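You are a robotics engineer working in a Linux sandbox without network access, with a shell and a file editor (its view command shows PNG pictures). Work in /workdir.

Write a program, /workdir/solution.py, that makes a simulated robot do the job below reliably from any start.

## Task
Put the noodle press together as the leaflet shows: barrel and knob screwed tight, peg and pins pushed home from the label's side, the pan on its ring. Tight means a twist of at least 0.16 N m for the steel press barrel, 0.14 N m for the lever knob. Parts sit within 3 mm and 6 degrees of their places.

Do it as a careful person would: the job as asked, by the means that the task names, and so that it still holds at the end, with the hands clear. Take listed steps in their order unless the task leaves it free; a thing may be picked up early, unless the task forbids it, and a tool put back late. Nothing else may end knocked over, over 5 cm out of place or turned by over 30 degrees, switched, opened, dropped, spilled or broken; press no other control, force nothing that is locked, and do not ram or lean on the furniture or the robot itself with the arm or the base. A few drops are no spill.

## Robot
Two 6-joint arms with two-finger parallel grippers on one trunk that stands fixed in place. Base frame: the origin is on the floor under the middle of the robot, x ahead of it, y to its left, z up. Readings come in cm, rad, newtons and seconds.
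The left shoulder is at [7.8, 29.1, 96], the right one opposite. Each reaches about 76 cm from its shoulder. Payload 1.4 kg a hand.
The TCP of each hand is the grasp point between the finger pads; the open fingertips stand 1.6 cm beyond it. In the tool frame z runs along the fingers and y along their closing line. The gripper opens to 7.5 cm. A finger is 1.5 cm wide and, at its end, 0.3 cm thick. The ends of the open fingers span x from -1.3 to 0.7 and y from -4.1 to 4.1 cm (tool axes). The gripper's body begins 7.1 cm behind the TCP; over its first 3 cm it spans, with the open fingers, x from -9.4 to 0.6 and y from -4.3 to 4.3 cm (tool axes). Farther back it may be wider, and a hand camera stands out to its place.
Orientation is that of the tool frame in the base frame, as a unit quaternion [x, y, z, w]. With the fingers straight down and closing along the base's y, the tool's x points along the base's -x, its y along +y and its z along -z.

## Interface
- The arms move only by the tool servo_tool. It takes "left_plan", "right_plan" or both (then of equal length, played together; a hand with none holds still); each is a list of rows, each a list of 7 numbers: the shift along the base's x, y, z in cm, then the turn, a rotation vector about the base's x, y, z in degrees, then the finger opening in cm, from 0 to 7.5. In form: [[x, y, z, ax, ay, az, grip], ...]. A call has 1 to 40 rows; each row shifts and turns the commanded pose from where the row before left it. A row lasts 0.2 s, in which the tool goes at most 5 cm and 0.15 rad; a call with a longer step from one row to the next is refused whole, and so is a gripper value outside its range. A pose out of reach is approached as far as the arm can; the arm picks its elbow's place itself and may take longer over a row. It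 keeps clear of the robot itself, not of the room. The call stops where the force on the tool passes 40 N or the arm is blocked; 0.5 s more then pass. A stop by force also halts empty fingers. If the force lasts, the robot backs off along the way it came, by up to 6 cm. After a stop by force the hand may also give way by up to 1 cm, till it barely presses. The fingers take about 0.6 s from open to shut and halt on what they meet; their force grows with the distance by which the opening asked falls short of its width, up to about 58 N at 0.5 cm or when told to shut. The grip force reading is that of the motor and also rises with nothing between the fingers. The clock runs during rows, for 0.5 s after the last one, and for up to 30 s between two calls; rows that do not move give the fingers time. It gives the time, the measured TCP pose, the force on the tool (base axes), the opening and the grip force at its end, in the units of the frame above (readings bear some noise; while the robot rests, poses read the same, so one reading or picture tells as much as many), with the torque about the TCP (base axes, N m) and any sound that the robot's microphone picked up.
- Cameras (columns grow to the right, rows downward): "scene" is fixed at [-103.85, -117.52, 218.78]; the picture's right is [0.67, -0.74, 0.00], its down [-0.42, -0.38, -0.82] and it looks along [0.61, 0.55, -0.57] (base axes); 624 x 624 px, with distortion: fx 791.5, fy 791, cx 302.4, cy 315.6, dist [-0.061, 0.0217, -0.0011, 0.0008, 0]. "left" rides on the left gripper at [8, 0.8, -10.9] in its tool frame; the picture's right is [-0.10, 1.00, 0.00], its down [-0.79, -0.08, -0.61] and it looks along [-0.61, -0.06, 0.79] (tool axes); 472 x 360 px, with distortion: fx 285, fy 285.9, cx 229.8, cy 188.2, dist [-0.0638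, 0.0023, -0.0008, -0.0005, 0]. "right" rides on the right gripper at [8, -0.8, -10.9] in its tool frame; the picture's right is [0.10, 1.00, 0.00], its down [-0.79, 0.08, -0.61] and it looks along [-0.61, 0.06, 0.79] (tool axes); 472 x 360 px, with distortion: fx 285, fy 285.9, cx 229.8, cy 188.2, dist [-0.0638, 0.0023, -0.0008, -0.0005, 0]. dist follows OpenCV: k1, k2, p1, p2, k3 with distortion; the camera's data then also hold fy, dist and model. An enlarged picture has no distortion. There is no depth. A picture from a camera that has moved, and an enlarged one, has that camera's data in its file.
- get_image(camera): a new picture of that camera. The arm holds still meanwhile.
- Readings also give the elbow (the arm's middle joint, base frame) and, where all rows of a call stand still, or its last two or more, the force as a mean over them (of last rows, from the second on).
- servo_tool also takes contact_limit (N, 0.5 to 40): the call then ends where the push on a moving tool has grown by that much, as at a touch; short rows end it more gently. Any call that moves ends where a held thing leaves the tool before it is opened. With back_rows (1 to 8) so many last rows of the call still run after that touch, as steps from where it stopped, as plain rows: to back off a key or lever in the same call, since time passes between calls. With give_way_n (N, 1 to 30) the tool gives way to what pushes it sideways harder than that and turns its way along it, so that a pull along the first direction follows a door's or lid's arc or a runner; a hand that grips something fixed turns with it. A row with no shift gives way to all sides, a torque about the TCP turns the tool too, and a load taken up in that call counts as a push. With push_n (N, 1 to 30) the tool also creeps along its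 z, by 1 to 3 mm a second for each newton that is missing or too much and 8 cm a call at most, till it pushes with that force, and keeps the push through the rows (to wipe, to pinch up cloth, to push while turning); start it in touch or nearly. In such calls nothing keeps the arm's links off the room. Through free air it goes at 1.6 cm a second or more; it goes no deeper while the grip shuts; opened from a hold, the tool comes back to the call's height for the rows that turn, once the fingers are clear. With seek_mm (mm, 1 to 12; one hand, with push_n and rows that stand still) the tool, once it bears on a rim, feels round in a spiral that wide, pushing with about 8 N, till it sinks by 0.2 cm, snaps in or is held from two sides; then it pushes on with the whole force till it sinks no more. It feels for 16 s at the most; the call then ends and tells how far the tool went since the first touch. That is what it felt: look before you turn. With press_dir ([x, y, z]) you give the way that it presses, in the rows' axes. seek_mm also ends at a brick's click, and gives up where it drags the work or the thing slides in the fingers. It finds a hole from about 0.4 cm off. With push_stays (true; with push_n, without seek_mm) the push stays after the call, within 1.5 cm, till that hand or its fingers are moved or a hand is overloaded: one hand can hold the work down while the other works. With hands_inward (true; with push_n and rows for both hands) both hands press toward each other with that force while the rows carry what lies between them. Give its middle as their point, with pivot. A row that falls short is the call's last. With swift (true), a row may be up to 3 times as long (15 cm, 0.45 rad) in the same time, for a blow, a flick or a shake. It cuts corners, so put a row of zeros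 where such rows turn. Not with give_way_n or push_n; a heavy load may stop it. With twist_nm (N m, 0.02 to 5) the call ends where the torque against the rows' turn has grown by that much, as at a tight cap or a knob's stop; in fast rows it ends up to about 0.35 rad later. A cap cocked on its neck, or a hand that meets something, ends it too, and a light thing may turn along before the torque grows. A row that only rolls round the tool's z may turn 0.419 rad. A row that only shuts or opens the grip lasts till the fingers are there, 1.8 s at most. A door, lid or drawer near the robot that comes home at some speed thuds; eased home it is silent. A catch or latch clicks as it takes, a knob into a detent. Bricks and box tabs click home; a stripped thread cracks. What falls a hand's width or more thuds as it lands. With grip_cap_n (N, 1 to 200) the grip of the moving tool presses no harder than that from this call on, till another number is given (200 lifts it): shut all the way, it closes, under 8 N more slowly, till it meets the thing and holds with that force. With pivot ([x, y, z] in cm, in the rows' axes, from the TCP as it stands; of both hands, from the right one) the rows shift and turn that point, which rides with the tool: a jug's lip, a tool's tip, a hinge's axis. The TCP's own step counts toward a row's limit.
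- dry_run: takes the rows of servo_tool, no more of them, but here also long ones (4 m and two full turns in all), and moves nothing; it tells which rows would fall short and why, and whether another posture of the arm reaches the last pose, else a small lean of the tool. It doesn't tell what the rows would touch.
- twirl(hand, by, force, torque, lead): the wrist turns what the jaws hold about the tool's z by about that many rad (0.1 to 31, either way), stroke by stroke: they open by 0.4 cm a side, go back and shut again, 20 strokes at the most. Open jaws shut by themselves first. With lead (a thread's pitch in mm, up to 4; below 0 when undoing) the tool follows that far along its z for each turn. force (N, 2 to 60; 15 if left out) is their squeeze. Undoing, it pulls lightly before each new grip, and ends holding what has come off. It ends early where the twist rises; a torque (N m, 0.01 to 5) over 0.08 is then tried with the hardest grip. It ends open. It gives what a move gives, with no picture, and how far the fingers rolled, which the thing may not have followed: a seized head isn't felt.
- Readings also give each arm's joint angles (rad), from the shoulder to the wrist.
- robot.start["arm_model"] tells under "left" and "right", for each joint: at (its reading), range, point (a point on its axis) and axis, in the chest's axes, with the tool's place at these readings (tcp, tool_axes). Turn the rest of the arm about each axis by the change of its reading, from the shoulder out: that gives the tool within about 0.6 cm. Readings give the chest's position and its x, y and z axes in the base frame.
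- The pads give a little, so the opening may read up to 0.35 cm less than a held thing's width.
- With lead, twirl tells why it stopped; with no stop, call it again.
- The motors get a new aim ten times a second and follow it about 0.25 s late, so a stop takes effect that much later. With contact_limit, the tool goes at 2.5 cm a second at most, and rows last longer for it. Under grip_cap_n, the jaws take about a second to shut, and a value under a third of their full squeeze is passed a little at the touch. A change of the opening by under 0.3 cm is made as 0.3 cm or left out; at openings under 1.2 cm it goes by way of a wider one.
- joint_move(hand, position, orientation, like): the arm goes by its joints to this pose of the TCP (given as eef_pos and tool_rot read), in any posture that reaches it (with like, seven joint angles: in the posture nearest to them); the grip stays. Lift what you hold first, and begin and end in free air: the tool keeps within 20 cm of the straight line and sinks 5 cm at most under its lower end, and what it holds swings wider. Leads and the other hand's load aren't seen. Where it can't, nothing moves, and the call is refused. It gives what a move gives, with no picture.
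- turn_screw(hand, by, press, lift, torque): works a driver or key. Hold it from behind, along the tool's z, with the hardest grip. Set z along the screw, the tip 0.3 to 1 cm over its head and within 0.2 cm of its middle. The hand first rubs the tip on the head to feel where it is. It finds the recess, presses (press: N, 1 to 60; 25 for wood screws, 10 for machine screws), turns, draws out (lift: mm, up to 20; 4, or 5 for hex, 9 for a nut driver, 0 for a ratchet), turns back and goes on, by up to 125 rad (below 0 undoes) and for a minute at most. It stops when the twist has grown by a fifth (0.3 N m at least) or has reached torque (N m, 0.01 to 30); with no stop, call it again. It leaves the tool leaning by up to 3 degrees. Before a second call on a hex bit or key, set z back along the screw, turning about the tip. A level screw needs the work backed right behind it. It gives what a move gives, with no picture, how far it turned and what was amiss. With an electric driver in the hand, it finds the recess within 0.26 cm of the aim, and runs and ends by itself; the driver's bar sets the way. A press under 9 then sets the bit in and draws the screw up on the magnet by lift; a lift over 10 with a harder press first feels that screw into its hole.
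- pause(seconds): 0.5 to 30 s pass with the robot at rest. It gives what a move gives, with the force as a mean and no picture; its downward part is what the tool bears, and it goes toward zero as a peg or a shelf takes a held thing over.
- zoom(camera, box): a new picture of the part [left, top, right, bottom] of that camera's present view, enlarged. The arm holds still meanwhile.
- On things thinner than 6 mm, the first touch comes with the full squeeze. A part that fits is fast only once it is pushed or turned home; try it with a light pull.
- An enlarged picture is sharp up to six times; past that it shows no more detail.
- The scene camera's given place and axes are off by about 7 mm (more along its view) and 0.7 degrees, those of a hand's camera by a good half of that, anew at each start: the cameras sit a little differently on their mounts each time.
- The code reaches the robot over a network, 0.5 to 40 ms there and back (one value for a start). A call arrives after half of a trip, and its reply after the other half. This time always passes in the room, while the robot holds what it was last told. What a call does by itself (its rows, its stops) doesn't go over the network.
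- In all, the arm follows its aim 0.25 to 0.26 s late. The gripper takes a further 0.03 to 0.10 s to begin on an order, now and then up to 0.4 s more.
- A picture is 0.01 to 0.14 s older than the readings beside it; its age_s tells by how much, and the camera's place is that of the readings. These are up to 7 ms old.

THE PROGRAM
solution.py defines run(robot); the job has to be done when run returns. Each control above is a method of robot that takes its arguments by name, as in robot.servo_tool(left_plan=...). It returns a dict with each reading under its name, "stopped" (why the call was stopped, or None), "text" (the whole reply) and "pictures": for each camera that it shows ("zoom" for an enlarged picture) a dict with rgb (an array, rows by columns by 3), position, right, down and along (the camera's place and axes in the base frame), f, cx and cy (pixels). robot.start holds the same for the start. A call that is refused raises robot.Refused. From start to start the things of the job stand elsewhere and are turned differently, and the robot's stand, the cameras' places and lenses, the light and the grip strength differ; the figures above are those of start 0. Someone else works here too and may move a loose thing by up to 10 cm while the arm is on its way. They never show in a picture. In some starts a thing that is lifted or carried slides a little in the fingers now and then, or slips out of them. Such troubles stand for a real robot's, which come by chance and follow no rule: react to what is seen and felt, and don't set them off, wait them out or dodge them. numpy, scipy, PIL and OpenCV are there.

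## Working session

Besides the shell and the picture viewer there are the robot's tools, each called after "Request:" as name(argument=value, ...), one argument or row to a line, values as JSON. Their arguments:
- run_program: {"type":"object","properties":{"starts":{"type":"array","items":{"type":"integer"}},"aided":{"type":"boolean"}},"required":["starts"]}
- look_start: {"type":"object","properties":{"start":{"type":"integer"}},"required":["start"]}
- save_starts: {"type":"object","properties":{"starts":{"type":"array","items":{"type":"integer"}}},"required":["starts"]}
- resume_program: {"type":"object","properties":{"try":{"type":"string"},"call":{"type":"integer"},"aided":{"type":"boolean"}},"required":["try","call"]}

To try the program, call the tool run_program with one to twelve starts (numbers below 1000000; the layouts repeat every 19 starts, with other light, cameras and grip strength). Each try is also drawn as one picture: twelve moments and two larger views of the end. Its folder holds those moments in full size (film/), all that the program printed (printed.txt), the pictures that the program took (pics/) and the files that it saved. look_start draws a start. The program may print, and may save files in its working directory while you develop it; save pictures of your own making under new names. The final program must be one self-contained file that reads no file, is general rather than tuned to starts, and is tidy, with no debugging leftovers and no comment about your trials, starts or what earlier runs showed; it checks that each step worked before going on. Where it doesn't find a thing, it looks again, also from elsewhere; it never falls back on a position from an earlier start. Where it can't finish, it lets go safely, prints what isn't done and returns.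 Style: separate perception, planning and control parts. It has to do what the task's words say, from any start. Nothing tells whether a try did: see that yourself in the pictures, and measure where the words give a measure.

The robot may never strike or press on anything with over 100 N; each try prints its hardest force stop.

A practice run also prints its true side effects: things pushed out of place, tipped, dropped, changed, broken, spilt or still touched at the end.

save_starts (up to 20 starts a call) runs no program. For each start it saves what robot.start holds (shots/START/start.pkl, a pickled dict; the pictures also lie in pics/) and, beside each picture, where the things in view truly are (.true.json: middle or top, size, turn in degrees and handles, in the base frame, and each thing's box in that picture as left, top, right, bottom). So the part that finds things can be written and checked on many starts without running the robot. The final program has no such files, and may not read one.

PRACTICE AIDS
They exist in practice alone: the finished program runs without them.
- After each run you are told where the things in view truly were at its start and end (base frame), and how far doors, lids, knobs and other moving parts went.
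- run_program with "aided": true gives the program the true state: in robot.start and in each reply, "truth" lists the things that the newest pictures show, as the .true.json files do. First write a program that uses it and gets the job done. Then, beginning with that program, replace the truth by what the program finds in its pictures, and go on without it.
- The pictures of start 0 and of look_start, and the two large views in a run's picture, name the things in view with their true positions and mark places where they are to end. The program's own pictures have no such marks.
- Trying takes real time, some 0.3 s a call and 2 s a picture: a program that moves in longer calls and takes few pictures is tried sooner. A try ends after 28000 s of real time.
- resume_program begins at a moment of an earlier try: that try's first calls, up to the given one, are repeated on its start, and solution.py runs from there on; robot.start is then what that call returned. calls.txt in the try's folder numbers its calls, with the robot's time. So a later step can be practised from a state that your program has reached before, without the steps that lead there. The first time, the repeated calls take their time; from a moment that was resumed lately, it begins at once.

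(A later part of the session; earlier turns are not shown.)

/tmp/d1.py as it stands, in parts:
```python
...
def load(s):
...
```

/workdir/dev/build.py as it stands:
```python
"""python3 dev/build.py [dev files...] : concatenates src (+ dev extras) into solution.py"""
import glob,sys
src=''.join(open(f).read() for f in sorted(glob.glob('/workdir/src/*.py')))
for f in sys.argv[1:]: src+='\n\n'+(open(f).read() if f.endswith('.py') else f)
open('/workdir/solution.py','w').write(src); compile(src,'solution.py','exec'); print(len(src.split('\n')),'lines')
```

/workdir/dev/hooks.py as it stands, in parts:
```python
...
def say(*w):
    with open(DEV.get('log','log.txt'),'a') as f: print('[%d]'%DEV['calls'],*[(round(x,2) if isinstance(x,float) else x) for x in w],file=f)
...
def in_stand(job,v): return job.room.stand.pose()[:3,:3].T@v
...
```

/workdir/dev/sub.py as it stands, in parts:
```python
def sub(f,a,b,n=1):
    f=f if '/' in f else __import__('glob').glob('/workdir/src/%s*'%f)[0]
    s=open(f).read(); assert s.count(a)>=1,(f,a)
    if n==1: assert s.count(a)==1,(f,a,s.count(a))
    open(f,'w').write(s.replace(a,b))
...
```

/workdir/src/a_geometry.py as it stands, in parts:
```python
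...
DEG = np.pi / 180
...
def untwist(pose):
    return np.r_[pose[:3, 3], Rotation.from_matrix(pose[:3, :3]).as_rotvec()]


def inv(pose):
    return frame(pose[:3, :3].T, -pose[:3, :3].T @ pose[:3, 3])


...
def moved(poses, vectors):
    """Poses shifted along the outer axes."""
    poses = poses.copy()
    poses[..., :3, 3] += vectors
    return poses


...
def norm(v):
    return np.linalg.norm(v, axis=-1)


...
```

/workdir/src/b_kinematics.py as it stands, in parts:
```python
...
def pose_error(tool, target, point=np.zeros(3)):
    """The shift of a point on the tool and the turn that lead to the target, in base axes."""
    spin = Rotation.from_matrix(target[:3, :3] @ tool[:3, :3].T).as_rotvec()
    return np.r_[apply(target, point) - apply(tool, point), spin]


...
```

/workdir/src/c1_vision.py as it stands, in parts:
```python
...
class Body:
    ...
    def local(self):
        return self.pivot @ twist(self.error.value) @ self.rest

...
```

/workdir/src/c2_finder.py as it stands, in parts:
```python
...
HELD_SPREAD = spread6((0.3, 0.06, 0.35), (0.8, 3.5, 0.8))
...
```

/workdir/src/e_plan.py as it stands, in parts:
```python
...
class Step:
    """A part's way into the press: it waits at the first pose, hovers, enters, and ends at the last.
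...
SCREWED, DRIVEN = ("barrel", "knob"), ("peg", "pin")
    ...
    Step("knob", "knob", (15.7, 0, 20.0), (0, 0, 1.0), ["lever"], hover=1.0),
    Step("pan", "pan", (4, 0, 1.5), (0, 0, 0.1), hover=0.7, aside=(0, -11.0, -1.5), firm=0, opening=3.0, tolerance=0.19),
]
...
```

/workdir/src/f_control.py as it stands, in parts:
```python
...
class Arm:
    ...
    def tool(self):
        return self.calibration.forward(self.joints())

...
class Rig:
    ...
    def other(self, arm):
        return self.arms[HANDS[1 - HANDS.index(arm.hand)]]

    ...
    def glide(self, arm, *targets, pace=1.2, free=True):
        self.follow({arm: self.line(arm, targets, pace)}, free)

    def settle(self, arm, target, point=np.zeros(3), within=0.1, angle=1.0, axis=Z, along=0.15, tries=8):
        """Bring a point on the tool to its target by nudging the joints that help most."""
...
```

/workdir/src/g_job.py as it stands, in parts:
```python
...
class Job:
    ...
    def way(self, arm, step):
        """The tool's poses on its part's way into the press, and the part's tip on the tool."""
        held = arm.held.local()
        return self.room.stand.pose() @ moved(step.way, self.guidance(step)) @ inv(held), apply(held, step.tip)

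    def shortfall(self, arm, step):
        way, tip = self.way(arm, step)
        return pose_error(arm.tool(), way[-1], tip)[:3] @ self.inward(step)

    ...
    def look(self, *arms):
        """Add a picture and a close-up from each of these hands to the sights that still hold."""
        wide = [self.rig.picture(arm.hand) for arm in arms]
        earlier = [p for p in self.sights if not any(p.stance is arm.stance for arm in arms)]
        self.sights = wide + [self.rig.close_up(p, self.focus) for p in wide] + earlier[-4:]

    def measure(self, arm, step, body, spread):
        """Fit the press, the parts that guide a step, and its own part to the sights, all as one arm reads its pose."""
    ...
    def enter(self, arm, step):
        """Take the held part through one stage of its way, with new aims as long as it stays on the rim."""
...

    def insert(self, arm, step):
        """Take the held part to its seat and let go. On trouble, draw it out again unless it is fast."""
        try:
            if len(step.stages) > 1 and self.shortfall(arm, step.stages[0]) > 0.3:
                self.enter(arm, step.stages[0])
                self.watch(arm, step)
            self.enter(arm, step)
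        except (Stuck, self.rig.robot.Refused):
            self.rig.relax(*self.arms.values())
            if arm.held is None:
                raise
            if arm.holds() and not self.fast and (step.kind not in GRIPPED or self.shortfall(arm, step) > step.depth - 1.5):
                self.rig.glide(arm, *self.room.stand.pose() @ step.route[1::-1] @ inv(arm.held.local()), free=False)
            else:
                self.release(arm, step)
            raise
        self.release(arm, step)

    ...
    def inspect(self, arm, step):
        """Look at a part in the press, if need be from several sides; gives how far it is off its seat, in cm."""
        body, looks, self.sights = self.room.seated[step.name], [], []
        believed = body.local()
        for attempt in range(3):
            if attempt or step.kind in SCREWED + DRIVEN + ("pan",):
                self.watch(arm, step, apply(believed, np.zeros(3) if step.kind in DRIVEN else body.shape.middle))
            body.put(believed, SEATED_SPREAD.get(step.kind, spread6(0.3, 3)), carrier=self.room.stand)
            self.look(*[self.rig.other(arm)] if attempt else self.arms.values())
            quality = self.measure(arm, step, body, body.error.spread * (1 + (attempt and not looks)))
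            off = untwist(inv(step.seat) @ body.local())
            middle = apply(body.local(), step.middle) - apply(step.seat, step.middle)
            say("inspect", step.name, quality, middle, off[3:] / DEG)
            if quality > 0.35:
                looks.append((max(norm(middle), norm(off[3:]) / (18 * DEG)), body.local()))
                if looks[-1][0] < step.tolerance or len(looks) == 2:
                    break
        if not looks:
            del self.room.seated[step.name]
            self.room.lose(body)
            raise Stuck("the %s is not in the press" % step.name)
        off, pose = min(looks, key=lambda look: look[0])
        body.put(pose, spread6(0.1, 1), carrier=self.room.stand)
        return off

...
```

```bash
cd /workdir && cat src/f_control.py; cat src/d_room.py; cat dev/fakeupset.py; grep -n "DOWNS\|def resting\|def rest_poses" -A8 src/c2_finder.py | head -70
```

```text
# ======================================================================================
# Control
# ======================================================================================

STIFFNESS = np.array([80.0, 80.0, 80.0, 10.0, 10.0, 10.0])
DEAD_BAND = np.array([0.006, 0.020, 0.014, 0.016, 0.016, 0.011])
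JOINT_SETS = np.array(list(itertools.product((0.0, 1.0), repeat=6)))[1:]


class Arm:
    """One arm's state. Each joint trails its aim by a bias and, either way, by its friction.

    The doubt that the robot's commanded pose still matches the aim grows with each move."""

    def __init__(self, hand, reply):
        self.hand, self.calibration = hand, Calibration(hand)
        self.bias, self.friction, self.heading = np.zeros(6), DEAD_BAND.copy(), np.zeros(6)
        self.grip, self.aim, self.pressing = 7.5, None, np.zeros(6)
        self.held, self.held_width, self.weight, self.doubt = None, 0.0, 0.0, 0.0
        self.tool_read = self.read = self.width = self.stance = None
        self.note(reply)
        self.camera = inv(forward(hand, self.read)) @ camera_pose(reply["pictures"][hand])

    def note(self, reply):
        hand = self.hand
        tool = frame(Rotation.from_quat(reply[hand + "_tool_rot"]).as_matrix(), reply[hand + "_eef_pos"])
        self.width, self.torque = reply[hand + "_grip_width"], np.array(reply[hand + "_torque"])
        self.force = np.array(reply.get(hand + "_mean force", reply[hand + "_contact_force"]))
        read, trust = np.delete(reply[hand + "_joint angles"], 2), np.repeat([0.07, 1.0], 3)
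        slopes = jacobian(hand, read) * trust[:, None]
        miss = pose_error(forward(hand, read), tool) * trust
        self.read, self.tool_read = read + np.linalg.solve(slopes.T @ slopes + 0.7 * np.eye(6), slopes.T @ miss), tool
        if self.aim is None:
            self.aim = self.read.copy()
        self.stance = Stance(self.calibration, self.read, self.strain(), self.width)

    def strain(self):
        return np.clip(2 * (self.aim - self.read - self.bias) / self.friction, -1, 1)

    def joints(self):
        return self.stance.joints()

    def tool(self):
        return self.calibration.forward(self.joints())

    def holds(self):
        return self.width > 0.3 * self.held_width

    def yield_to(self, q, force, torque=np.zeros(3), point=np.zeros(3)):
        """How far the aims have to lead for the tool to exert a force (N) and torque (N m)."""
        return jacobian(self.hand, q, point).T @ np.r_[np.asarray(force) / 100, torque] / STIFFNESS

    def wrench(self, force, point):
        """A force at a point on the tool, as a force and a torque about the TCP."""
        return np.r_[force, np.cross(self.tool()[:3, :3] @ point, force) / 100]

    def lead(self, q):
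        """What the aims need beyond friction to keep the arm at q with its load."""
        if self.held is None:
            return self.bias
        middle = apply(self.held.local(), self.held.shape.middle)
        return self.bias + self.yield_to(q, self.weight * Z, point=middle)

    def aims_along(self, path, wrenches=np.zeros(6)):
        """Aims for rows of true joint angles and of wrenches; a joint that need not move keeps its aim."""
        aims, aim, reached = [], self.aim - self.pressing, self.joints()
        wrenches = np.broadcast_to(wrenches, np.shape(path))
        self.heading = np.zeros(6)
        for i, q in enumerate(path):
            ahead = path[min(i + 2, len(path) - 1)] - reached
            moves = (np.abs(ahead) > 0.0012) | (self.heading * (q - reached) > 0)
            self.heading = np.where(moves, np.sign(np.where(np.abs(q - reached) > 0.002, q - reached, ahead)), self.heading)
            wanted = self.calibration.read_joints(q, self.heading) + self.lead(q) + self.friction * self.heading
            aim, reached = np.where(moves, wanted, aim), np.where(moves, q, reached)
            self.pressing = self.yield_to(q, wrenches[i, :3], wrenches[i, 3:]) if wrenches[i].any() else np.zeros(6)
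            aims.append(aim + self.pressing)
        return np.array(aims)

    def learn(self, before):
        """After a move through free air, correct bias and friction by how far the joints trail."""
        trail = self.aim - self.read - self.lead(self.joints()) - self.friction * self.heading
        stuck = np.abs(self.read - before) < 0.0015
        self.doubt += 2.0 * (np.abs(trail * self.heading) > 0.012 + DEAD_BAND).any()
        trail = np.clip(trail + 0.002 * stuck * self.heading, -0.02, 0.02) * np.abs(self.heading)
        self.bias = np.clip(self.bias + 0.45 * trail, -1.5 * DEAD_BAND, 1.5 * DEAD_BAND)
        self.friction = np.clip(self.friction + 0.15 * trail * self.heading, 0.4 * DEAD_BAND, 2 * DEAD_BAND)

    def rest_aim(self):
        return self.read + self.lead(self.joints())


def rows_between(a, b, grip):
    step = pose_error(a, b)
    count = int(max(norm(step[:3]) / 4.8, norm(step[3:]) / 0.145)) + 1
    return [[*map(float, step[:3] / count), *map(float, step[3:] / count / DEG), float(grip)]] * count


def paced(hand, corners, speed):
    """Joint angles for each row along a path that slows down at its corners."""
    path = []
    for a, b in zip(corners, corners[1:]):
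        tools = forward(hand, np.linspace(a, b, 9))
        steps = np.array([pose_error(s, t) for s, t in zip(tools, tools[1:])])
        rows = max(8 * norm(steps[:, :3]).max() / 4.0, 8 * norm(steps[:, 3:]).max() / 0.125, np.abs(b - a).max() / 0.12)
        count = int(rows / speed + 2.5)
        pace = np.minimum(np.minimum(np.arange(count), np.arange(count)[::-1]) + 1, 3)
        path += list(a + np.outer(np.cumsum(pace) / pace.sum(), b - a))


class Rig:
    """The robot: both arms and the cameras."""

    def __init__(self, robot):
        self.robot = robot
        self.arms = {hand: Arm(hand, robot.start) for hand in HANDS}
        self.scene_mount = Unknown(spread6((0.8, 0.8, 1.5), 0.8))

    def other(self, arm):
        return self.arms[HANDS[1 - HANDS.index(arm.hand)]]

    def note(self, reply):
        for arm in self.arms.values():
            arm.note(reply)

    def as_picture(self, data, camera):
        stances = {hand: arm.stance for hand, arm in self.arms.items()}
        if camera == "scene":
            return Picture(data, camera, stances, self.scene_mount)
        arm = self.arms[camera]
        return Picture(data, camera, stances, arm.calibration.mount, forward(camera, arm.read))

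    def picture(self, camera, box=None):
        if box is None:
            reply, name = self.robot.get_image(camera=camera), camera
        else:
            reply, name = self.robot.zoom(camera=camera, box=[int(v) for v in box]), "zoom"
        return self.as_picture(reply["pictures"][name], camera)

    def close_up(self, picture, point, span=15.0):
        """An enlarged part of a picture that has just been taken, about span cm wide around a point."""
        seen = apply(inv(picture.pose()), point)
        half = np.clip(span / 2 * picture.focal[0] / seen[2], 60, 150) * picture.size / picture.size[0]
        middle = np.clip(picture.project(seen), half, picture.size - half)
        return self.picture(picture.camera, np.r_[middle - half, middle + half])

    def play(self, aims, rest=0, **stops):
        """Send rows of joint aims to one arm or both. A stop raises Halted."""
        plans = {}
        for arm, joints in aims.items():
            joints = np.clip(np.vstack([arm.aim, joints]), JOINT_LOW + 0.005, JOINT_HIGH - 0.005)
            tools, arm.aim = forward(arm.hand, joints), joints[-1]
            arm.doubt += np.abs(np.diff(joints, axis=0)).max(1).sum() / 6
            plans[arm] = [row for a, b in zip(tools, tools[1:]) for row in rows_between(a, b, arm.grip)]
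        length = max(len(rows) for rows in plans.values()) + rest
        for arm, rows in plans.items():
            rows += [[0.0] * 6 + [float(arm.grip)]] * (length - len(rows))
        for i in range(0, length, 40):
            reply = self.robot.servo_tool(**{arm.hand + "_plan": rows[i:i + 40] for arm, rows in plans.items()}, **stops)
            self.note(reply)
            if reply["stopped"]:
                for arm in self.arms.values():
                    arm.aim, arm.pressing, arm.doubt = arm.read.copy(), np.zeros(6), 2.0
                raise Halted(str(reply["stopped"]))

    def set_aim(self, arm, aim):
        """Rows only shift the commanded pose; a move by the joints sets it outright."""
        tool = forward(arm.hand, aim)
        with contextlib.suppress(self.robot.Refused):
            reply = self.robot.joint_move(hand=arm.hand, position=tool[:3, 3].tolist(), like=np.insert(aim, 2, 0).tolist(),
                                          orientation=Rotation.from_matrix(tool[:3, :3]).as_quat().tolist())
            say("set_aim", arm.hand, (1e3 * (aim - arm.read)).round(), (1e3 * (aim - np.delete(reply[arm.hand + "_joint angles"], 2))).round())
            arm.aim, arm.pressing, arm.doubt = aim, np.zeros(6), 2.0 * bool(reply["stopped"])
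            self.note(reply)

    def follow(self, paths, free=True):
        """Move along rows of true joint angles; free says that nothing is being touched."""
        before = {arm: arm.read for arm in paths}
        self.play({arm: arm.aims_along(path) for arm, path in paths.items()}, rest=int(free))
        for arm in paths:
            if arm.held and not arm.holds():
                raise Halted("the %s has slipped out" % arm.held.kind)
            if free:
                arm.learn(before[arm])

    def travel(self, arm, corners):
        """A long move through free air."""
        arm.bias = 0.5 * arm.bias
        if arm.doubt >= 2:
            self.set_aim(arm, arm.rest_aim())
        self.follow({arm: paced(arm.hand, corners, 0.75 if arm.held else 1.0)})
        if arm.doubt >= 1 and np.abs(arm.joints() - corners[-1]).max() < 0.12:
            self.set_aim(arm, arm.aim)
        if np.abs(arm.joints() - corners[-1]).max() > 0.06:
            raise Halted("the %s arm has not arrived" % arm.hand)

    def line(self, arm, targets, pace=1.2):
        """True joint angles along straight lines of the tool, at most pace cm a row."""
        tools = [arm.tool()]
        for target in targets:
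            step = pose_error(tools[-1], target)
            count = int(max(norm(step[:3]), 15 * norm(step[3:])) / pace + 1.5)
            t = np.arange(1, count + 1) / count
            tools += [blend(tools[-1], target, share) for share in 0.6 * t + 0.2 * (1 - np.cos(np.pi * t))]
        path = arm.calibration.inverse(np.array(tools[1:]))
        if np.isnan(path).any():
            raise Stuck("out of the %s arm's reach" % arm.hand)
        return path

    def glide(self, arm, *targets, pace=1.2, free=True):
        self.follow({arm: self.line(arm, targets, pace)}, free)

    def settle(self, arm, target, point=np.zeros(3), within=0.1, angle=1.0, axis=Z, along=0.15, tries=8):
        """Bring a point on the tool to its target by nudging the joints that help most."""
        scale = np.eye(6) / np.repeat([within, angle * DEG], 3)
        scale[:3, :3] += np.outer(axis, axis) * (1 / along - 1 / within)
        for attempt in range(tries + 1):
            miss = scale @ pose_error(arm.tool(), target, point)
            if norm(miss) < 1 + 0.07 * attempt or attempt == tries:
                return norm(miss)
            slopes = scale @ jacobian(arm.hand, arm.joints(), point) * JOINT_SETS[:, None]
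            steps = np.linalg.pinv(slopes) @ miss
            jerks = (0.0025 + 0.0015 * (steps * arm.strain() <= 0)) * JOINT_SETS
            expected = norm(miss - (slopes @ steps[..., None])[..., 0]) ** 2 + ((slopes * jerks[:, None]) ** 2).sum((1, 2))
            expected += 3 * (np.abs(steps) < 0.0015).sum(1, where=JOINT_SETS > 0)
            goal = arm.joints() + steps[expected.argmin()]
            self.follow({arm: np.linspace(arm.joints(), goal, 2 + int(np.abs(steps[expected.argmin()]).max() / 0.03))[1:]})

    def nudge(self, arm, step):
        """Shift the joints' aims, whether or not the joints have followed so far."""
        self.play({arm: arm.aim + np.outer([0.5, 1.0], step)})

    def press(self, moves, **stops):
        """Move along rows of true joint angles against something that takes the given wrenches."""
        self.play({arm: arm.aims_along(path, wrenches) for arm, (path, wrenches) in moves.items()}, rest=1, **stops)

    def set_grip(self, arm, width):
        arm.grip = width
        self.play({arm: [arm.aim]})
        if width > 0 and abs(arm.width - width) > 0.4:
            self.play({arm: [arm.aim]}, rest=2)

    def relax(self, *arms):
        """Take the aims back to where the arms are, so that they press on nothing."""
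        self.play({arm: np.linspace(arm.aim, arm.rest_aim(), 3 + int(np.abs(arm.aim - arm.read).max() / 0.05))[1:]
                   for arm in arms})
        for arm in arms:
            arm.pressing = np.zeros(6)


# ======================================================================================
# Perception 3: what is believed about the bench
# ======================================================================================

FIXTURES = ("leaflet", "block", "rest")
INVENTORY = ("leaflet", "pan", "lever", "block", "rest", "upright", "upright", "plunger", "head", "die", "knob",
             "peg", "pin", "pin", "barrel")

# The space that things may fill as long as their places are not known.
UNSEEN = (Shape().box(0, 100, -100, 100, 60, 95.5, edges=False).box(64, 100, -100, 100, 60, 103, edges=False)
          .box(74, 100, -100, 100, 60, 180, edges=False))
WALL = Shape().box(0, 30, -120, 120, 60, 200, edges=False)
REACH_AREA = np.array([(x, y) for x in np.arange(15, 80, 2.5) for y in np.arange(-60, 86, 2.5)])


class Room:
    """The things whose places are known, and the kinds of those that are missing."""

    def __init__(self):
        self.bodies, self.seated, self.stand = [], {}, None
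        self.missing, self.last_seen = list(INVENTORY), []
        self.obstacles, self.top = [], True
        self.bench = self.off_bench = np.zeros((0, 2))

    def loose(self):
        return [b for b in self.bodies if b.carrier is None and b is not self.stand and b.kind not in FIXTURES]

    def solids(self, but=()):
        """Shapes, poses and extra berths of all that stands still."""
        found = list(self.obstacles)
        for body in self.bodies:
            if body not in but and (body.carrier is None or body.carrier is self.stand):
                free = body.carrier is None and body is not self.stand
                found.append((body.shape, body.pose(), free * (0.6 if body.kind == "upright" else 0.2)))
        return found

    def map_bench(self, top):
        """Take over the cells of the bench's top; a wall may stand behind its far edge."""
        cells = np.argwhere(np.ones(CELLS, bool)[::3, ::3]) * 3
        inside, rim = (cv2.morphologyEx(top.astype(np.uint8), op, np.ones((7, 7)))[tuple(cells.T)] > 0
                       for op in (cv2.MORPH_ERODE, cv2.MORPH_GRADIENT))
        self.top, self.bench, self.off_bench = top, CORNER + CELL * cells[inside], CORNER + CELL * cells[rim]
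        self.obstacles = [(WALL, shift(self.bench[:, 0].max(), 0, 0), 0.0)]

    def lose(self, body):
        self.last_seen.append(body.middle())
        self.missing.append(body.kind)
        if body is not self.stand:
            self.bodies.remove(body)

    def check(self, pictures):
        """Give up the belief in things on the bench whose places show the bare bench."""
        for body in [b for b in self.bodies if b.carrier is None and b.kind not in self.missing]:
            shares = np.array([colour_agreement(p, body, self.bodies) for p in pictures])
            if shares[:, 2].sum() > 150 and shares[:, 2] @ (shares[:, 1] - shares[:, 0]) > 0.15 * shares[:, 2].sum():
                stand_on_bench(body, body.pose(), on_top(0.5, 3))
                if fit([p for p, share in zip(pictures, shares) if share[2] > 30], [body], self.bodies)[body][0] < 0.42:
                    self.lose(body)

    def seek(self, pictures, upset):
        """Look for the missing things in the pictures; upset things may lie on any side."""
        if "stand" in self.missing:
            others = [b for b in self.bodies if b.carrier is None and b is not self.stand]
            found, _ = Finder(pictures, others, self.top).find("stand", [np.eye(4)], 3)
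            if found is None:
                return
            stand_on_bench(self.stand, found.pose(), on_top(0.3, 2))
            self.missing.remove("stand")
        finder = Finder(pictures, self.bodies, self.top)
        for kind in sorted(self.missing, key=INVENTORY.index):
            found, _ = finder.find(kind, rest_poses(kind)[:None if upset else 1], lean=2.0 if upset else 0.1)
            if found is not None:
                finder.accept(found)
                self.bodies.append(found)
                self.missing.remove(kind)
        if not self.missing:
            self.last_seen = []
import sys,time
exec(open('/workdir/dev/fakejob.py').read().split("for s in map(int")[0])
for kind in sys.argv[1:]:
  for k,rest in list(enumerate(rest_poses(kind)))[1:]:
    out=[]
    for s in (3,9,15,5):
        robot,job=fake_job(s); LOG.clear(); t0=time.time(); rng=np.random.default_rng(s+k)
        b=next(b for b in job.room.bodies if b.kind==kind); m=b.middle()
        others=np.vstack([apply(o.pose(),o.shape.skin)[:,:2] for o in job.room.bodies if o is not b])
        for i in range(300):
            P=on_bench(*(m[:2]+rng.normal(size=2)*(1+i/30)),rng.uniform(-3,3))@shift(*-apply(rest,b.shape.middle)[:2],0)@rest
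            if cKDTree(others).query(apply(P,b.shape.skin)[:,:2])[0].min()>2.5 and footprint_gaps(place_of(job.room.stand.pose())[None],P[None,:3,3]).min()>2: break
        stand_on_bench(b,P,on_top(.3,3)); seq=[]
        try:
            for i in range(5):
                job.relay(b,place_of(job.room.stand.pose())[None]); seq.append('%.1f'%b.pose()[2,2])
                if b.pose()[2,2]>0.88: break
        except Stuck as e: seq.append(str(e)[:14])
        out.append('(%d,%d) %s %.0fs'%(m[0],m[1],'>'.join(seq),time.time()-t0))
    print(kind,np.round(DOWNS[kind][k],1),' | '.join(out),flush=True)
12:DOWNS = {
13-    "die": [-Z, Z, Y],
14-    "barrel": [-Z, Z, (1, 0, 0.055)],
15-    "plunger": [-Z, X, Y, X + Y, X - Y, Z],
16-    "upright": [-Z, Y, X],
17-    "lever": [-Z, Y, -Y, (0.1, 0, 1), (-0.01, 0, 1)],
18-    "head": [-Z, X, Y],
19-    "knob": [-Z, X, (1, 0, -0.39), Z],
20-    "pan": [-Z, Z],
--
29:def resting(kind, down):
30-    """The pose of a thing on a top at z = 0 with one of its directions pointing down."""
31-    down = np.array(down, float)
32-    axis = np.cross(down, -Z)
33-    pose = turn(axis / norm(axis) if norm(axis) else X, np.arccos(-down[2] / norm(down)))
34-    lowest = apply(pose, np.vstack(SHAPES[kind].hulls))[:, 2].min()
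35-    return shift(0, 0, -lowest * (norm(down + Z) > 0)) @ pose
36-
37-
38:def rest_poses(kind):
39:    return [resting(kind, down) for down in DOWNS.get(kind, [-Z])]
40-
41-
42-def on_top(shift_spread, turn_spread, lean=0.1):
43-    """Spread of a thing that lies on the bench, about a level pivot."""
44-    return spread6((shift_spread, shift_spread, 0.02 + lean / 10), (lean, lean, turn_spread))
45-
46-
47-def stand_on_bench(body, pose, spread):
```

```bash
cd /workdir && grep -n "SHAPES = " -A75 src/a_geometry.py | cut -c1-200; python3 - <<'E'
import json,glob
f=sorted(glob.glob('/workdir/shots/0/pics/*scene*.true.json'))[0]
d=json.load(open(f))
for t in (d if isinstance(d,list) else d.get('things',d)): print({k:v for k,v in t.items() if k!='box'})
E
```

```text
279:SHAPES = {
280-    "stand": stand_shape(),
281-    "die": Shape().prism(hexagon(4.8), 0.1, 1.65).lathe([(2.06, 1.7), (2.06, 2.5)], [0, 1]).ring((0, 0, 2.5), 1.77),
282-    "barrel": (Shape().lathe([(2.52, 0), (2.52, 0.8)], [0, 1]).lathe([(2.29, 0.9), (2.29, 5)], [1])
283-               .ring((0, 0, 5), 1.77)),
284-    "plunger": plunger_shape(),
285-    "upright": upright_shape(),
286-    "peg": pin_shape(10.2, 1.8),
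287-    "lever": lever_shape(),
288-    "pin": pin_shape(7.4, 1.8),
289-    "head": head_shape(),
290-    "knob": knob_shape(),
291-    "pan": Shape().lathe([(4.3, 0), (4.9, 1.2), (5.2, 4)], [0, 2]).box(-0.8, 0.8, -12.3, -5.2, 2.6, 4),
292-    "rest": Shape().box(-7, 7, -2.2, 2.2, 0, 2),
293-    "block": Shape().box(-4, 4, -6, 6, 0, 2.6),
294-    "leaflet": (Shape().prism([(-9.65, 0), (9.65, 0), (3.75, 26.5)], -21, 21, axis=0, edges=False)
295-                .loop([(-21, -9.65, 0), (21, -9.65, 0), (21, 3.75, 26.5), (-21, 3.75, 26.5)])),
296-}
{'name': 'noodle press stand', 'centre': [52.9, 15.2, 83.9], 'size': [30.0, 15.0, 19.9], 'yaw': -87.0, 'tilt': 0, 'foot_top_z': [74.0, 93.9]}
{'name': 'brass noodle die', 'centre': [61.3, 42.9, 75.2], 'size': [5.6, 4.8, 2.5], 'yaw': -36.0, 'tilt': 0, 'foot_top_z': [74.0, 76.5]}
{'name': 'forked plunger', 'centre': [52.4, 40.0, 79.0], 'size': [3.5, 3.5, 10.1], 'yaw': 163.0, 'tilt': 0, 'foot_top_z': [74.0, 84.1]}
{'name': 'press upright', 'centre': [55.1, -18.6, 82.5], 'size': [4.0, 1.6, 17.0], 'yaw': 0.0, 'tilt': 0, 'foot_top_z': [74.0, 91.0]}
{'name': 'press upright', 'centre': [36.4, 24.6, 82.5], 'size': [4.0, 1.6, 17.0], 'yaw': -130.0, 'tilt': 0, 'foot_top_z': [74.0, 91.0]}
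{'name': 'head block', 'centre': [34.7, 3.2, 74.9], 'size': [4.2, 7.6, 1.8], 'yaw': -87.0, 'tilt': 0, 'foot_top_z': [74.0, 75.8]}
{'name': 'press lever', 'centre': [28.0, 31.1, 75.3], 'size': [28.1, 1.8, 2.6], 'yaw': 93.0, 'tilt': 0, 'foot_top_z': [74.0, 76.6]}
{'name': 'long wooden peg', 'centre': [29.9, 10.4, 74.6], 'size': [1.6, 10.2, 1.6], 'yaw': -104.0, 'tilt': 3, 'foot_top_z': [73.6, 75.7]}
{'name': 'red-headed steel pin', 'centre': [30.4, -24.8, 74.6], 'size': [1.6, 7.4, 1.6], 'yaw': -137.0, 'tilt': 4, 'foot_top_z': [73.6, 75.7]}
{'name': 'red-headed steel pin', 'centre': [56.5, -25.8, 74.6], 'size': [1.6, 7.4, 1.6], 'yaw': 82.0, 'tilt': 4, 'foot_top_z': [73.6, 75.7]}
{'name': 'small noodle pan', 'centre': [44.7, 57.0, 76.0], 'size': [10.4, 17.4, 4.0], 'yaw': -162.0, 'tilt': 0, 'foot_top_z': [74.0, 78.0]}
{'name': 'steel press barrel', 'centre': [38.3, 40.7, 76.5], 'size': [5.1, 5.1, 5.0], 'yaw': 119.0, 'tilt': 0, 'foot_top_z': [74.0, 79.0]}
{'name': 'lever knob', 'centre': [63.6, -7.6, 75.7], 'size': [3.2, 3.2, 3.5], 'yaw': -87.0, 'tilt': 0, 'foot_top_z': [74.0, 77.5]}
{'name': 'pin rest', 'centre': [34.5, -10.0, 75.0], 'size': [14.0, 4.4, 2.0], 'yaw': -90.0, 'tilt': 0, 'foot_top_z': [74.0, 76.0]}
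{'name': 'slotted block', 'centre': [52.0, -7.0, 75.3], 'size': [8.0, 12.0, 2.6], 'yaw': -90.0, 'tilt': 0, 'foot_top_z': [74.0, 76.6]}
```

```bash
cd /workdir && grep -n "fetch pan" -A60 runs/034_start44/log.txt | cut -c1-220 | head -70
```

```text
168:[977] fetch pan left 2.5 [ 0.    0.64 -0.77]
169-[979] refind pan 0.6 211 [ 0.59  0.15 -0.08 -0.01]
170-[984] grip pan left 1.52 [ 0.07  0.06 -0.11  0.   -0.    0.01]
171-[985] line up pan 1.44
172-[988] set_aim right [  7.  19. -13.   4.  -3.  11.] [  7.  19. -15.   5.  -3.   9.]
173-[992] hold pan 0.5 0.48 [ 0.12  0.07 -0.06 -0.   -0.03 -0.02] down [ 0.64 -0.    0.77]
174-[992] measure [(0.57, 820), (0.52, 428)] stand [ 0.29  0.05  0.05 -0.    0.    0.  ] part [-0.18  0.03  0.36 -0.   -0.03 -0.01] slack [-0.26  0.08  0.17  0.    0.   -0.  ] guides [0. 0. 0.]
175-[999] measure [(0.56, 1794), (0.47, 1164)] stand [-0.03 -0.16  0.07 -0.01  0.   -0.  ] part [ 0.08 -0.02 -0.04 -0.    0.01  0.01] slack [-0.22  0.14 -0.03  0.   -0.   -0.  ] guides [0. 0. 0.]
176-[999] miss [0.1  0.23 0.06] [ 1.17 -0.96  0.27] line [ 0.59 -0.04 -0.81]
177-[1005] measure [(0.55, 1822), (0.48, 1161)] stand [ 0.29 -0.08  0.08 -0.01  0.    0.  ] part [-0.02 -0.01  0.05 -0.    0.    0.  ] slack [-0.51  0.2  -0.01  0.   -0.   -0.  ] guides [0. 0. 0.]
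178-[1005] miss [-0.13  0.15 -0.11] [ 0.77 -0.67 -0.25] line [ 0.59 -0.04 -0.8 ]
179-[1012] measure [(0.55, 1808), (0.52, 1142)] stand [-0.03  0.01  0.07 -0.01 -0.    0.  ] part [ 0.05 -0.02 -0.03  0.    0.    0.01] slack [-0.51  0.16 -0.01  0.    0.   -0.  ] guides [0. 0. 0.]
180-[1012] miss [-0.01  0.04 -0.01] [ 0.46 -0.86 -0.1 ] line [ 0.59 -0.04 -0.8 ]
181-[1013] feel -0.27 0 [-0.29 -0.03  0.37]
182-[1014] feel -0.22 0.0 [-0.32  0.06  0.32]
183-[1015] feel -0.14 0.11 [-0.14  0.29  0.24]
184-[1016] feel -0.11 0.29 [-0.04  0.48  0.21]
185-[1017] feel -0.06 0.44 [0.05 0.61 0.16]
186-[1018] stirred 0.09 [0.17 0.81 0.01]
187-[1019] push 0.0 at [-0.07  0.39  0.15] [ 1.24 -0.19  0.08] F [4.25 1.95 0.58]
188-[1019] inserted pan True True short by 0.15
189-[1027] measure [(0.65, 1058), (0.56, 1199)] stand [-0.35  0.03  0.08 -0.    0.   -0.  ] part [-0.26  0.31 -0.01 -0.    0.   -0.  ] slack [ 0.18 -0.37  0.02 -0.01  0.01  0.  ] guides [0. 0. 0.]
190-[1027] inspect pan 0.56 [-0.26  0.31  0.09] [-0.07  0.06 -0.15]
191-[1030] measure [(0.67, 1663), (0.57, 1771)] stand [-0.02 -0.01  0.08 -0.    0.   -0.  ] part [-0.21  0.31 -0.01 -0.    0.   -0.01] slack [-0.17 -0.35 -0.19 -0.    0.01 -0.  ] guides [0. 0. 0.]
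192-[1030] inspect pan 0.57 [-0.21  0.31  0.09] [-0.05  0.06 -0.34]
193-[1030] TROUBLE the pan is off its seat
194-[1033] set_aim left [  4.  21.   2.  -6. -20.   6.] [  4.  20.   2.  -5. -20.   6.]
195-[1039] measure [(0.66, 1259), (0.63, 919)] stand [ 0.36  0.43 -0.13 -0.    0.    0.  ] part [ 0.36 -0.28  0.06  0.    0.   -0.  ] slack [ 0.24 -0.18  0.39 -0.    0.01 -0.  ] guides [0. 0. 0.]
196-[1039] inspect pan 0.63 [0.15 0.02 0.14] [ 0.16  0.14 -0.41]
197-[1041] set_aim right [  9. -28.  15. -18.  15.  16.] [  8. -27.  11. -13.   8.  10.]
198-[1043] measure [(0.63, 1860), (0.63, 1252)] stand [-0.    0.01 -0.09 -0.   -0.    0.  ] part [ 0.37 -0.28  0.07  0.   -0.   -0.  ] slack [-0.13 -0.16  0.5   0.   -0.    0.  ] guides [0. 0. 0.]
199-[1043] inspect pan 0.63 [0.16 0.02 0.16] [ 0.2  -0.06 -0.47]
200-[1046] grip pan left 1.55 [-0.01  0.    0.06 -0.    0.   -0.  ]
201-[1054] measure [(0.6, 2564), (0.38, 1352)] stand [-0.22 -0.13 -0.32  0.01  0.    0.  ] part [ 0.04  0.04  0.1   0.01 -0.03  0.01] slack [ 0.26 -0.12  0.46 -0.   -0.    0.  ] guides [0. 0. 0.]
202-[1054] miss [0.19 0.03 0.18] [ 0.8  -1.    0.51] line [ 0.66  0.19 -0.73]
203-[1060] measure [(0.59, 2575), (0.39, 1367)] stand [-0.02  0.03 -0.24  0.    0.    0.  ] part [ 0.02  0.03 -0.06  0.    0.    0.  ] slack [ 0.1  -0.12  0.46 -0.    0.   -0.  ] guides [0. 0. 0.]
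204-[1060] miss [-0.01 -0.01 -0.01] [0.3  0.18 0.84] line [ 0.67  0.19 -0.72]
205-[1061] feel -0.15 0 [-0.19 -0.05  0.25]
206-[1062] feel -0.12 0.16 [-0.16 -0.03  0.22]
207-[1063] feel -0.15 0.0 [-0.16  0.01  0.25]
208-[1064] feel -0.19 0.0 [-0.13  0.12  0.29]
209-[1065] feel -0.21 0.0 [-0.11  0.23  0.31]
210-[1066] feel -0.24 0.0 [-0.07  0.4   0.34]
211-[1067] feel -0.24 0.0 [-0.07  0.44  0.34]
212-[1068] feel -0.28 0.0 [-0.01  0.59  0.38]
213-[1069] feel -0.28 0.0 [0.01 0.71 0.38]
214-[1070] feel -0.3 0.0 [0.03 0.81 0.4 ]
215-[1071] feel -0.29 0.0 [0.11 0.91 0.39]
216-[1072] feel -0.3 0.0 [0.12 1.03 0.4 ]
217-[1074] stirred -0.25 [0.25 1.14 0.35]
218-[1074] inserted pan False False short by 0.35
219-[1081] measure [(0.67, 1292), (0.67, 612)] stand [ 0.25  0.12 -0.1  -0.    0.   -0.01] part [-0.12 -0.05  0.12 -0.01  0.04 -0.01] slack [ 0.29 -0.16  0.34 -0.    0.01  0.  ] guides [0. 0. 0.]
220-[1091] measure [(0.63, 2644), (0.64, 1299)] stand [-0.41 -0.18 -0.24  0.    0.    0.  ] part [ 0.16  0.01  0.16 -0.01 -0.02 -0.  ] slack [0.42 0.06 0.31 0.   0.   0.  ] guides [0. 0. 0.]
221-[1091] miss [ 0.23 -0.15  0.17] [ 0.75 -0.23  0.42] line [ 0.66  0.18 -0.73]
222-[1103] measure [(0.57, 2676), (0.67, 1309)] stand [ 0.04 -0.05 -0.53  0.02  0.01  0.  ] part [-0.13 -0.01 -0.06 -0.01 -0.05 -0.  ] slack [ 0.66  0.52  0.27  0.02 -0.    0.  ] guides [0. 0. 0.]
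223-[1103] miss [0.01 0.43 0.14] [3.1  0.21 1.22] line [ 0.67  0.21 -0.71]
224-[1115] measure [(0.63, 2670), (0.68, 1262)] stand [ 0.36  0.2  -0.2   0.    0.01 -0.01] part [ 0.13 -0.01 -0.34 -0.01  0.02  0.  ] slack [ 0.33 -0.03  0.3  -0.    0.    0.01] guides [0. 0. 0.]
225-[1115] miss [-0.32 -0.   -0.3 ] [1.27 0.52 0.84] line [ 0.67  0.19 -0.71]
226-[1127] measure [(0.61, 2635), (0.65, 1309)] stand [-0.36 -0.08 -0.2   0.    0.    0.  ] part [-0.01 -0.01 -0.01  0.   -0.01  0.  ] slack [ 0.39  0.03  0.29  0.   -0.    0.  ] guides [0. 0. 0.]
227-[1127] miss [0.22 0.02 0.21] [1.96 0.55 0.16] line [ 0.67  0.19 -0.72]
228-[1128] feel -0.19 0 [-0.76 -0.18  0.29]
```

```bash
cd /workdir && cat dev/sub.py && python3 - <<'E'
exec(open('dev/sub.py').read())
sub('e_','Step("pan", "pan", (4, 0, 1.5), (0, 0, 0.1)','Step("pan", "pan", (4, 0, 1.6), (0, 0, 0.1)')
sub('g_','''    def insert(self, arm, step):
''','''    def set_on(self, arm, step):
        """Lower a part that only rests on its place, with a look at each height; one that is down is just slid."""
        for height in (0.6, 0.2, 0.0) if self.shortfall(arm, step) > 0.3 else (0.0,):
            (*_, goal), tip = self.way(arm, step)
            self.rig.glide(arm, moved(goal, height * Z), pace=0.6, free=height > 0)
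            self.rig.settle(arm, moved(goal, height * Z), tip, within=0.06 + 0.2 * height, angle=1.3, along=0.2)
            say("set on", height, in_stand(self, pose_error(goal, arm.tool(), tip)[:3]))
            if height:
                self.look(arm, self.rig.other(arm))
                self.measure(arm, step, arm.held, 0.5 * HELD_SPREAD)

    def insert(self, arm, step):
''')
sub('g_','''            self.enter(arm, step)
        except''','''            (self.set_on if step.kind == "pan" else self.enter)(arm, step)
        except''')
sub('g_','''        for height in (0.6, 0.2, 0.0) if self.shortfall(arm, step) > 0.3 else (0.0,):
''','''        is_down = norm(pose_error(arm.tool(), self.way(arm, step)[0][-1])[:3]) < 1.5
        for height in (0.0,) if is_down else (0.7, 0.2, 0.0):
''')
sub('g_','''            off = untwist(inv(step.seat) @ body.local())
''','''            turned = untwist(inv(step.seat) @ body.local())[3:] * (1, step.kind not in DRIVEN, step.kind not in SCREWED)
''')
sub('g_','middle, off[3:] / DEG)','middle, turned / DEG)')
sub('g_','norm(off[3:]) / (18 * DEG))','norm(turned) / (18 * DEG))')
E
python3 dev/build.py dev/hooks.py dev/exp1.py; cat dev/hooks.py | head -120; cat dev/br.sh dev/sum.sh
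```

```text
def sub(f,a,b,n=1):
    f=f if '/' in f else __import__('glob').glob('/workdir/src/%s*'%f)[0]
    s=open(f).read(); assert s.count(a)>=1,(f,a)
    if n==1: assert s.count(a)==1,(f,a,s.count(a))
    open(f,'w').write(s.replace(a,b))
def between(f,a,b,new):
    """replace from marker a up to (not including) marker b (None = end of file)"""
    f=f if '/' in f else __import__('glob').glob('/workdir/src/%s*'%f)[0]
    s=open(f).read(); assert s.count(a)==1,(f,a,s.count(a)); i=s.index(a); j=len(s) if b is None else s.index(b,i+1)
    open(f,'w').write(s[:i]+new+s[j:])
2968 lines
# ---- dev hooks
import pickle, time, json, traceback, os
np.set_printoptions(precision=2, suppress=True, linewidth=200)
exec(open('/workdir/dev/truth.py').read())
DEV=dict(n=0,calls=0,t0=time.time(),truth={})
def say(*w):
    with open(DEV.get('log','log.txt'),'a') as f: print('[%d]'%DEV['calls'],*[(round(x,2) if isinstance(x,float) else x) for x in w],file=f)
def draw(pic,bodies,im=None,col=(0,255,255),k=1,others=None):
    im=cv2.resize(pic.rgb,None,fx=k,fy=k,interpolation=cv2.INTER_CUBIC) if im is None else im
    for b in bodies:
        v=pic.view_of(b); P,n=outline(pic,b.shape,v,[o for o in (others or bodies) if o is not b],300)
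        for u in pic.project(apply(v,P)): cv2.circle(im,tuple(np.round(((u+.5)*k-.5)*16).astype(int)),8,col,-1,cv2.LINE_AA,4)
    return im
_fit=fit
def sheet(pictures,targets,bodies):
    ims=[cv2.resize(draw(p,targets,others=bodies),(472,360)) for p in pictures[:4]]
    if len(ims)==3: ims.append(0*ims[0])
    return np.hstack(ims) if len(ims)<3 else np.vstack([np.hstack(ims[:2]),np.hstack(ims[2:])])
def fit(pictures,targets,bodies,*a,**k):
    r=_fit(pictures,targets,bodies,*a,**k)
    if not pictures or __import__('sys')._getframe(1).f_code.co_name in('find','fit_held'): return r
    cv2.imwrite('fit_%04d_%s.jpg'%(DEV['calls'],targets[-1].kind),sheet(pictures,targets,bodies)[...,::-1],[1,90])
    return r
class Spy:
    def __init__(s,robot): s._r=robot; s.start=robot.start; s.Refused=robot.Refused
    def __getattr__(s,name):
        f=getattr(s._r,name)
        def g(**k):
            DEV['calls']+=1; r=f(**k); DEV['last']=r; DEV['time']=r.get('time',DEV.get('time',0))
            snd=[l for l in r['text'].split('\n') if any(w in l.lower() for w in('sound','heard','microph','reach'))]
            if snd or r.get('stopped'): say('!!',snd,r.get('stopped'))
            return r
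        return g
def truth_room(job,things,noise=1.0):
    rng=np.random.default_rng(0); room=job.room; room.bodies.clear(); room.missing=[]
    for t in things:
        if t['name'] not in KIND: continue
        b=Body(KIND[t['name']],np.eye(4),np.ones(6)); stand_on_bench(b,moved(true_pose(t),noise*np.r_[rng.normal(size=2)*.2,0]),on_top(.3,2)); room.bodies.append(b)
        if b.kind=='stand': room.stand=b
    g=np.array([(x,y) for x in np.arange(10,90,1.5) for y in np.arange(-60,90,1.5)]); ins=(g[:,0]>21)&(g[:,0]<73)&(g[:,1]>-42)&(g[:,1]<72)
    room.bench,room.off_bench=g[ins],g[~ins]
class _P(pickle.Pickler):
    def persistent_id(s,o):
        if isinstance(o,Spy): return 'robot'
        if isinstance(o,type) and o.__name__ in globals() and globals()[o.__name__] is o and o.__module__==Job.__module__: return 'class:'+o.__name__
        for k,v in SHAPES.items():
            if o is v: return 'shape:'+k
    def reducer_override(s,o):
        if type(o).__module__==Job.__module__ and not isinstance(o,type): return object.__new__,(type(o),),({**o.__dict__,'_tones':None,'_paints':None} if isinstance(o,Picture) else o.__dict__)
        return NotImplemented
def checkpoint(job,name):
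    job.planner.known_grasps={}
    with open('ck_%s.pkl'%name.replace(' ','_'),'wb') as f: _P(f).dump((DEV['calls'],job))
    say('CHECKPOINT',name,'real %.0f s'%(time.time()-DEV['t0']))
def restore(robot,path):
    class U(pickle.Unpickler):
        def persistent_load(s,p): return robot if p=='robot' else globals()[p[6:]] if p[0]=='c' else SHAPES[p[6:]]
    DEV['calls'],job=U(open(path,'rb')).load(); return job
def snap(job,name,cams=('left','right')):
    ims=[job.rig.picture(c) for c in cams]
    cv2.imwrite('snap_%04d_%s.jpg'%(DEV['calls'],name.replace(' ','_')),np.hstack([p.rgb for p in ims])[...,::-1],[1,92])
def in_stand(job,v): return job.room.stand.pose()[:3,:3].T@v
def log_push(job,arm,goal,inward,depths,tip=np.zeros(3)):
    for d in depths:
        job.rig.glide(arm,moved(goal,d*inward),pace=0.4,free=False)
        e=pose_error(goal,arm.tool(),tip); say('aim %+.1f'%d,'at',in_stand(job,e[:3]),'deg',in_stand(job,e[3:])/DEG,'F',in_stand(job,arm.force),'w',arm.width)

_play=Rig.play
def _logged(s,aims,*a,**k):
    pre={m:(m.aim.copy(),m.read.copy(),m.bias.copy(),m.friction.copy()) for m in aims}
    try: return _play(s,aims,*a,**k)
    finally:
        with open('moves.pkl','ab') as f:
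            for m,(a0,r0,b,fr) in pre.items(): pickle.dump(dict(call=DEV['calls'],hand=m.hand,who=[x.name for x in traceback.extract_stack()[-5:-1]],aim0=a0,read0=r0,aims=np.array(aims[m]),read=m.read.copy(),bias=b,friction=fr,pressing=m.pressing.copy(),held=m.held and m.held.kind,force=m.force,torque=m.torque,width=m.width),f)
Rig.play=_logged

def auto_restore(robot):
    """the newest checkpoint whose arms stand as robot.start has them"""
    for f in sorted(glob.glob('/workdir/runs/*/ck_*.pkl'),reverse=True):
        if f.split('/')[3]<'017': break
        try: job=restore(robot,f)
        except Exception: continue
        if all(norm(job.arms[h].tool_read[:3,3]-robot.start[h+'_eef_pos'])<0.06 for h in HANDS): say('resumed',f); DEV['last']=robot.start; return job
    raise RuntimeError('no checkpoint')

def truth_log(job,kinds,cam='scene'):
    job.rig.robot.get_image(camera=cam); T=DEV['last'].get('truth') or []
    T=T['things'] if isinstance(T,dict) else T
    st=[t for t in T if KIND.get(t['name'])=='stand']
    if not st: return say('truth: no stand',[t['name'] for t in T])
    S=true_pose(st[0]); out=[]
    for t in T:
        if KIND.get(t['name']) in kinds:
            P=inv(S)@true_pose(t)
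            if norm(P[:2,3])<25: out+=[KIND[t['name']],P[:3,3],'yaw %.0f tilt %s'%(yaw_of(P)/DEG,t.get('tilt'))]
    say('TRUTH stand',st[0]['centre'],st[0]['yaw'],st[0].get('tilt'),*out)
grep "inserted\|TROUBLE\|CHECK\|stirred\|seen\|caught\|inspect\|Error\|SLID\|pull\|GIVEN" /workdir/runs/$1/log.txt | sed 's/CHECKPOINT/CK/; s/\b0\././g; s/  */ /g; s/\[ /[/g' | cut -c1-${3:-130} | tail -${2:-50}
#!/bin/bash
# short summary of a batch: dev/sum.sh 023
for d in /workdir/runs/$1_start*; do echo "== $(basename $d): $(grep CHECKPOINT $d/log.txt | sed 's/\[\([0-9]*\)\] CHECKPOINT \(.*\) real.*/\2@\1/' | tail -${2:-3} | tr '\n' ',')"; grep -E "TROUBLE|SLID|heard|^[A-Za-z.<>_]*(Error|Stuck|Halted|Refused)" $d/log.txt | cut -c1-${4:-150} | head -${3:-12}; done
```

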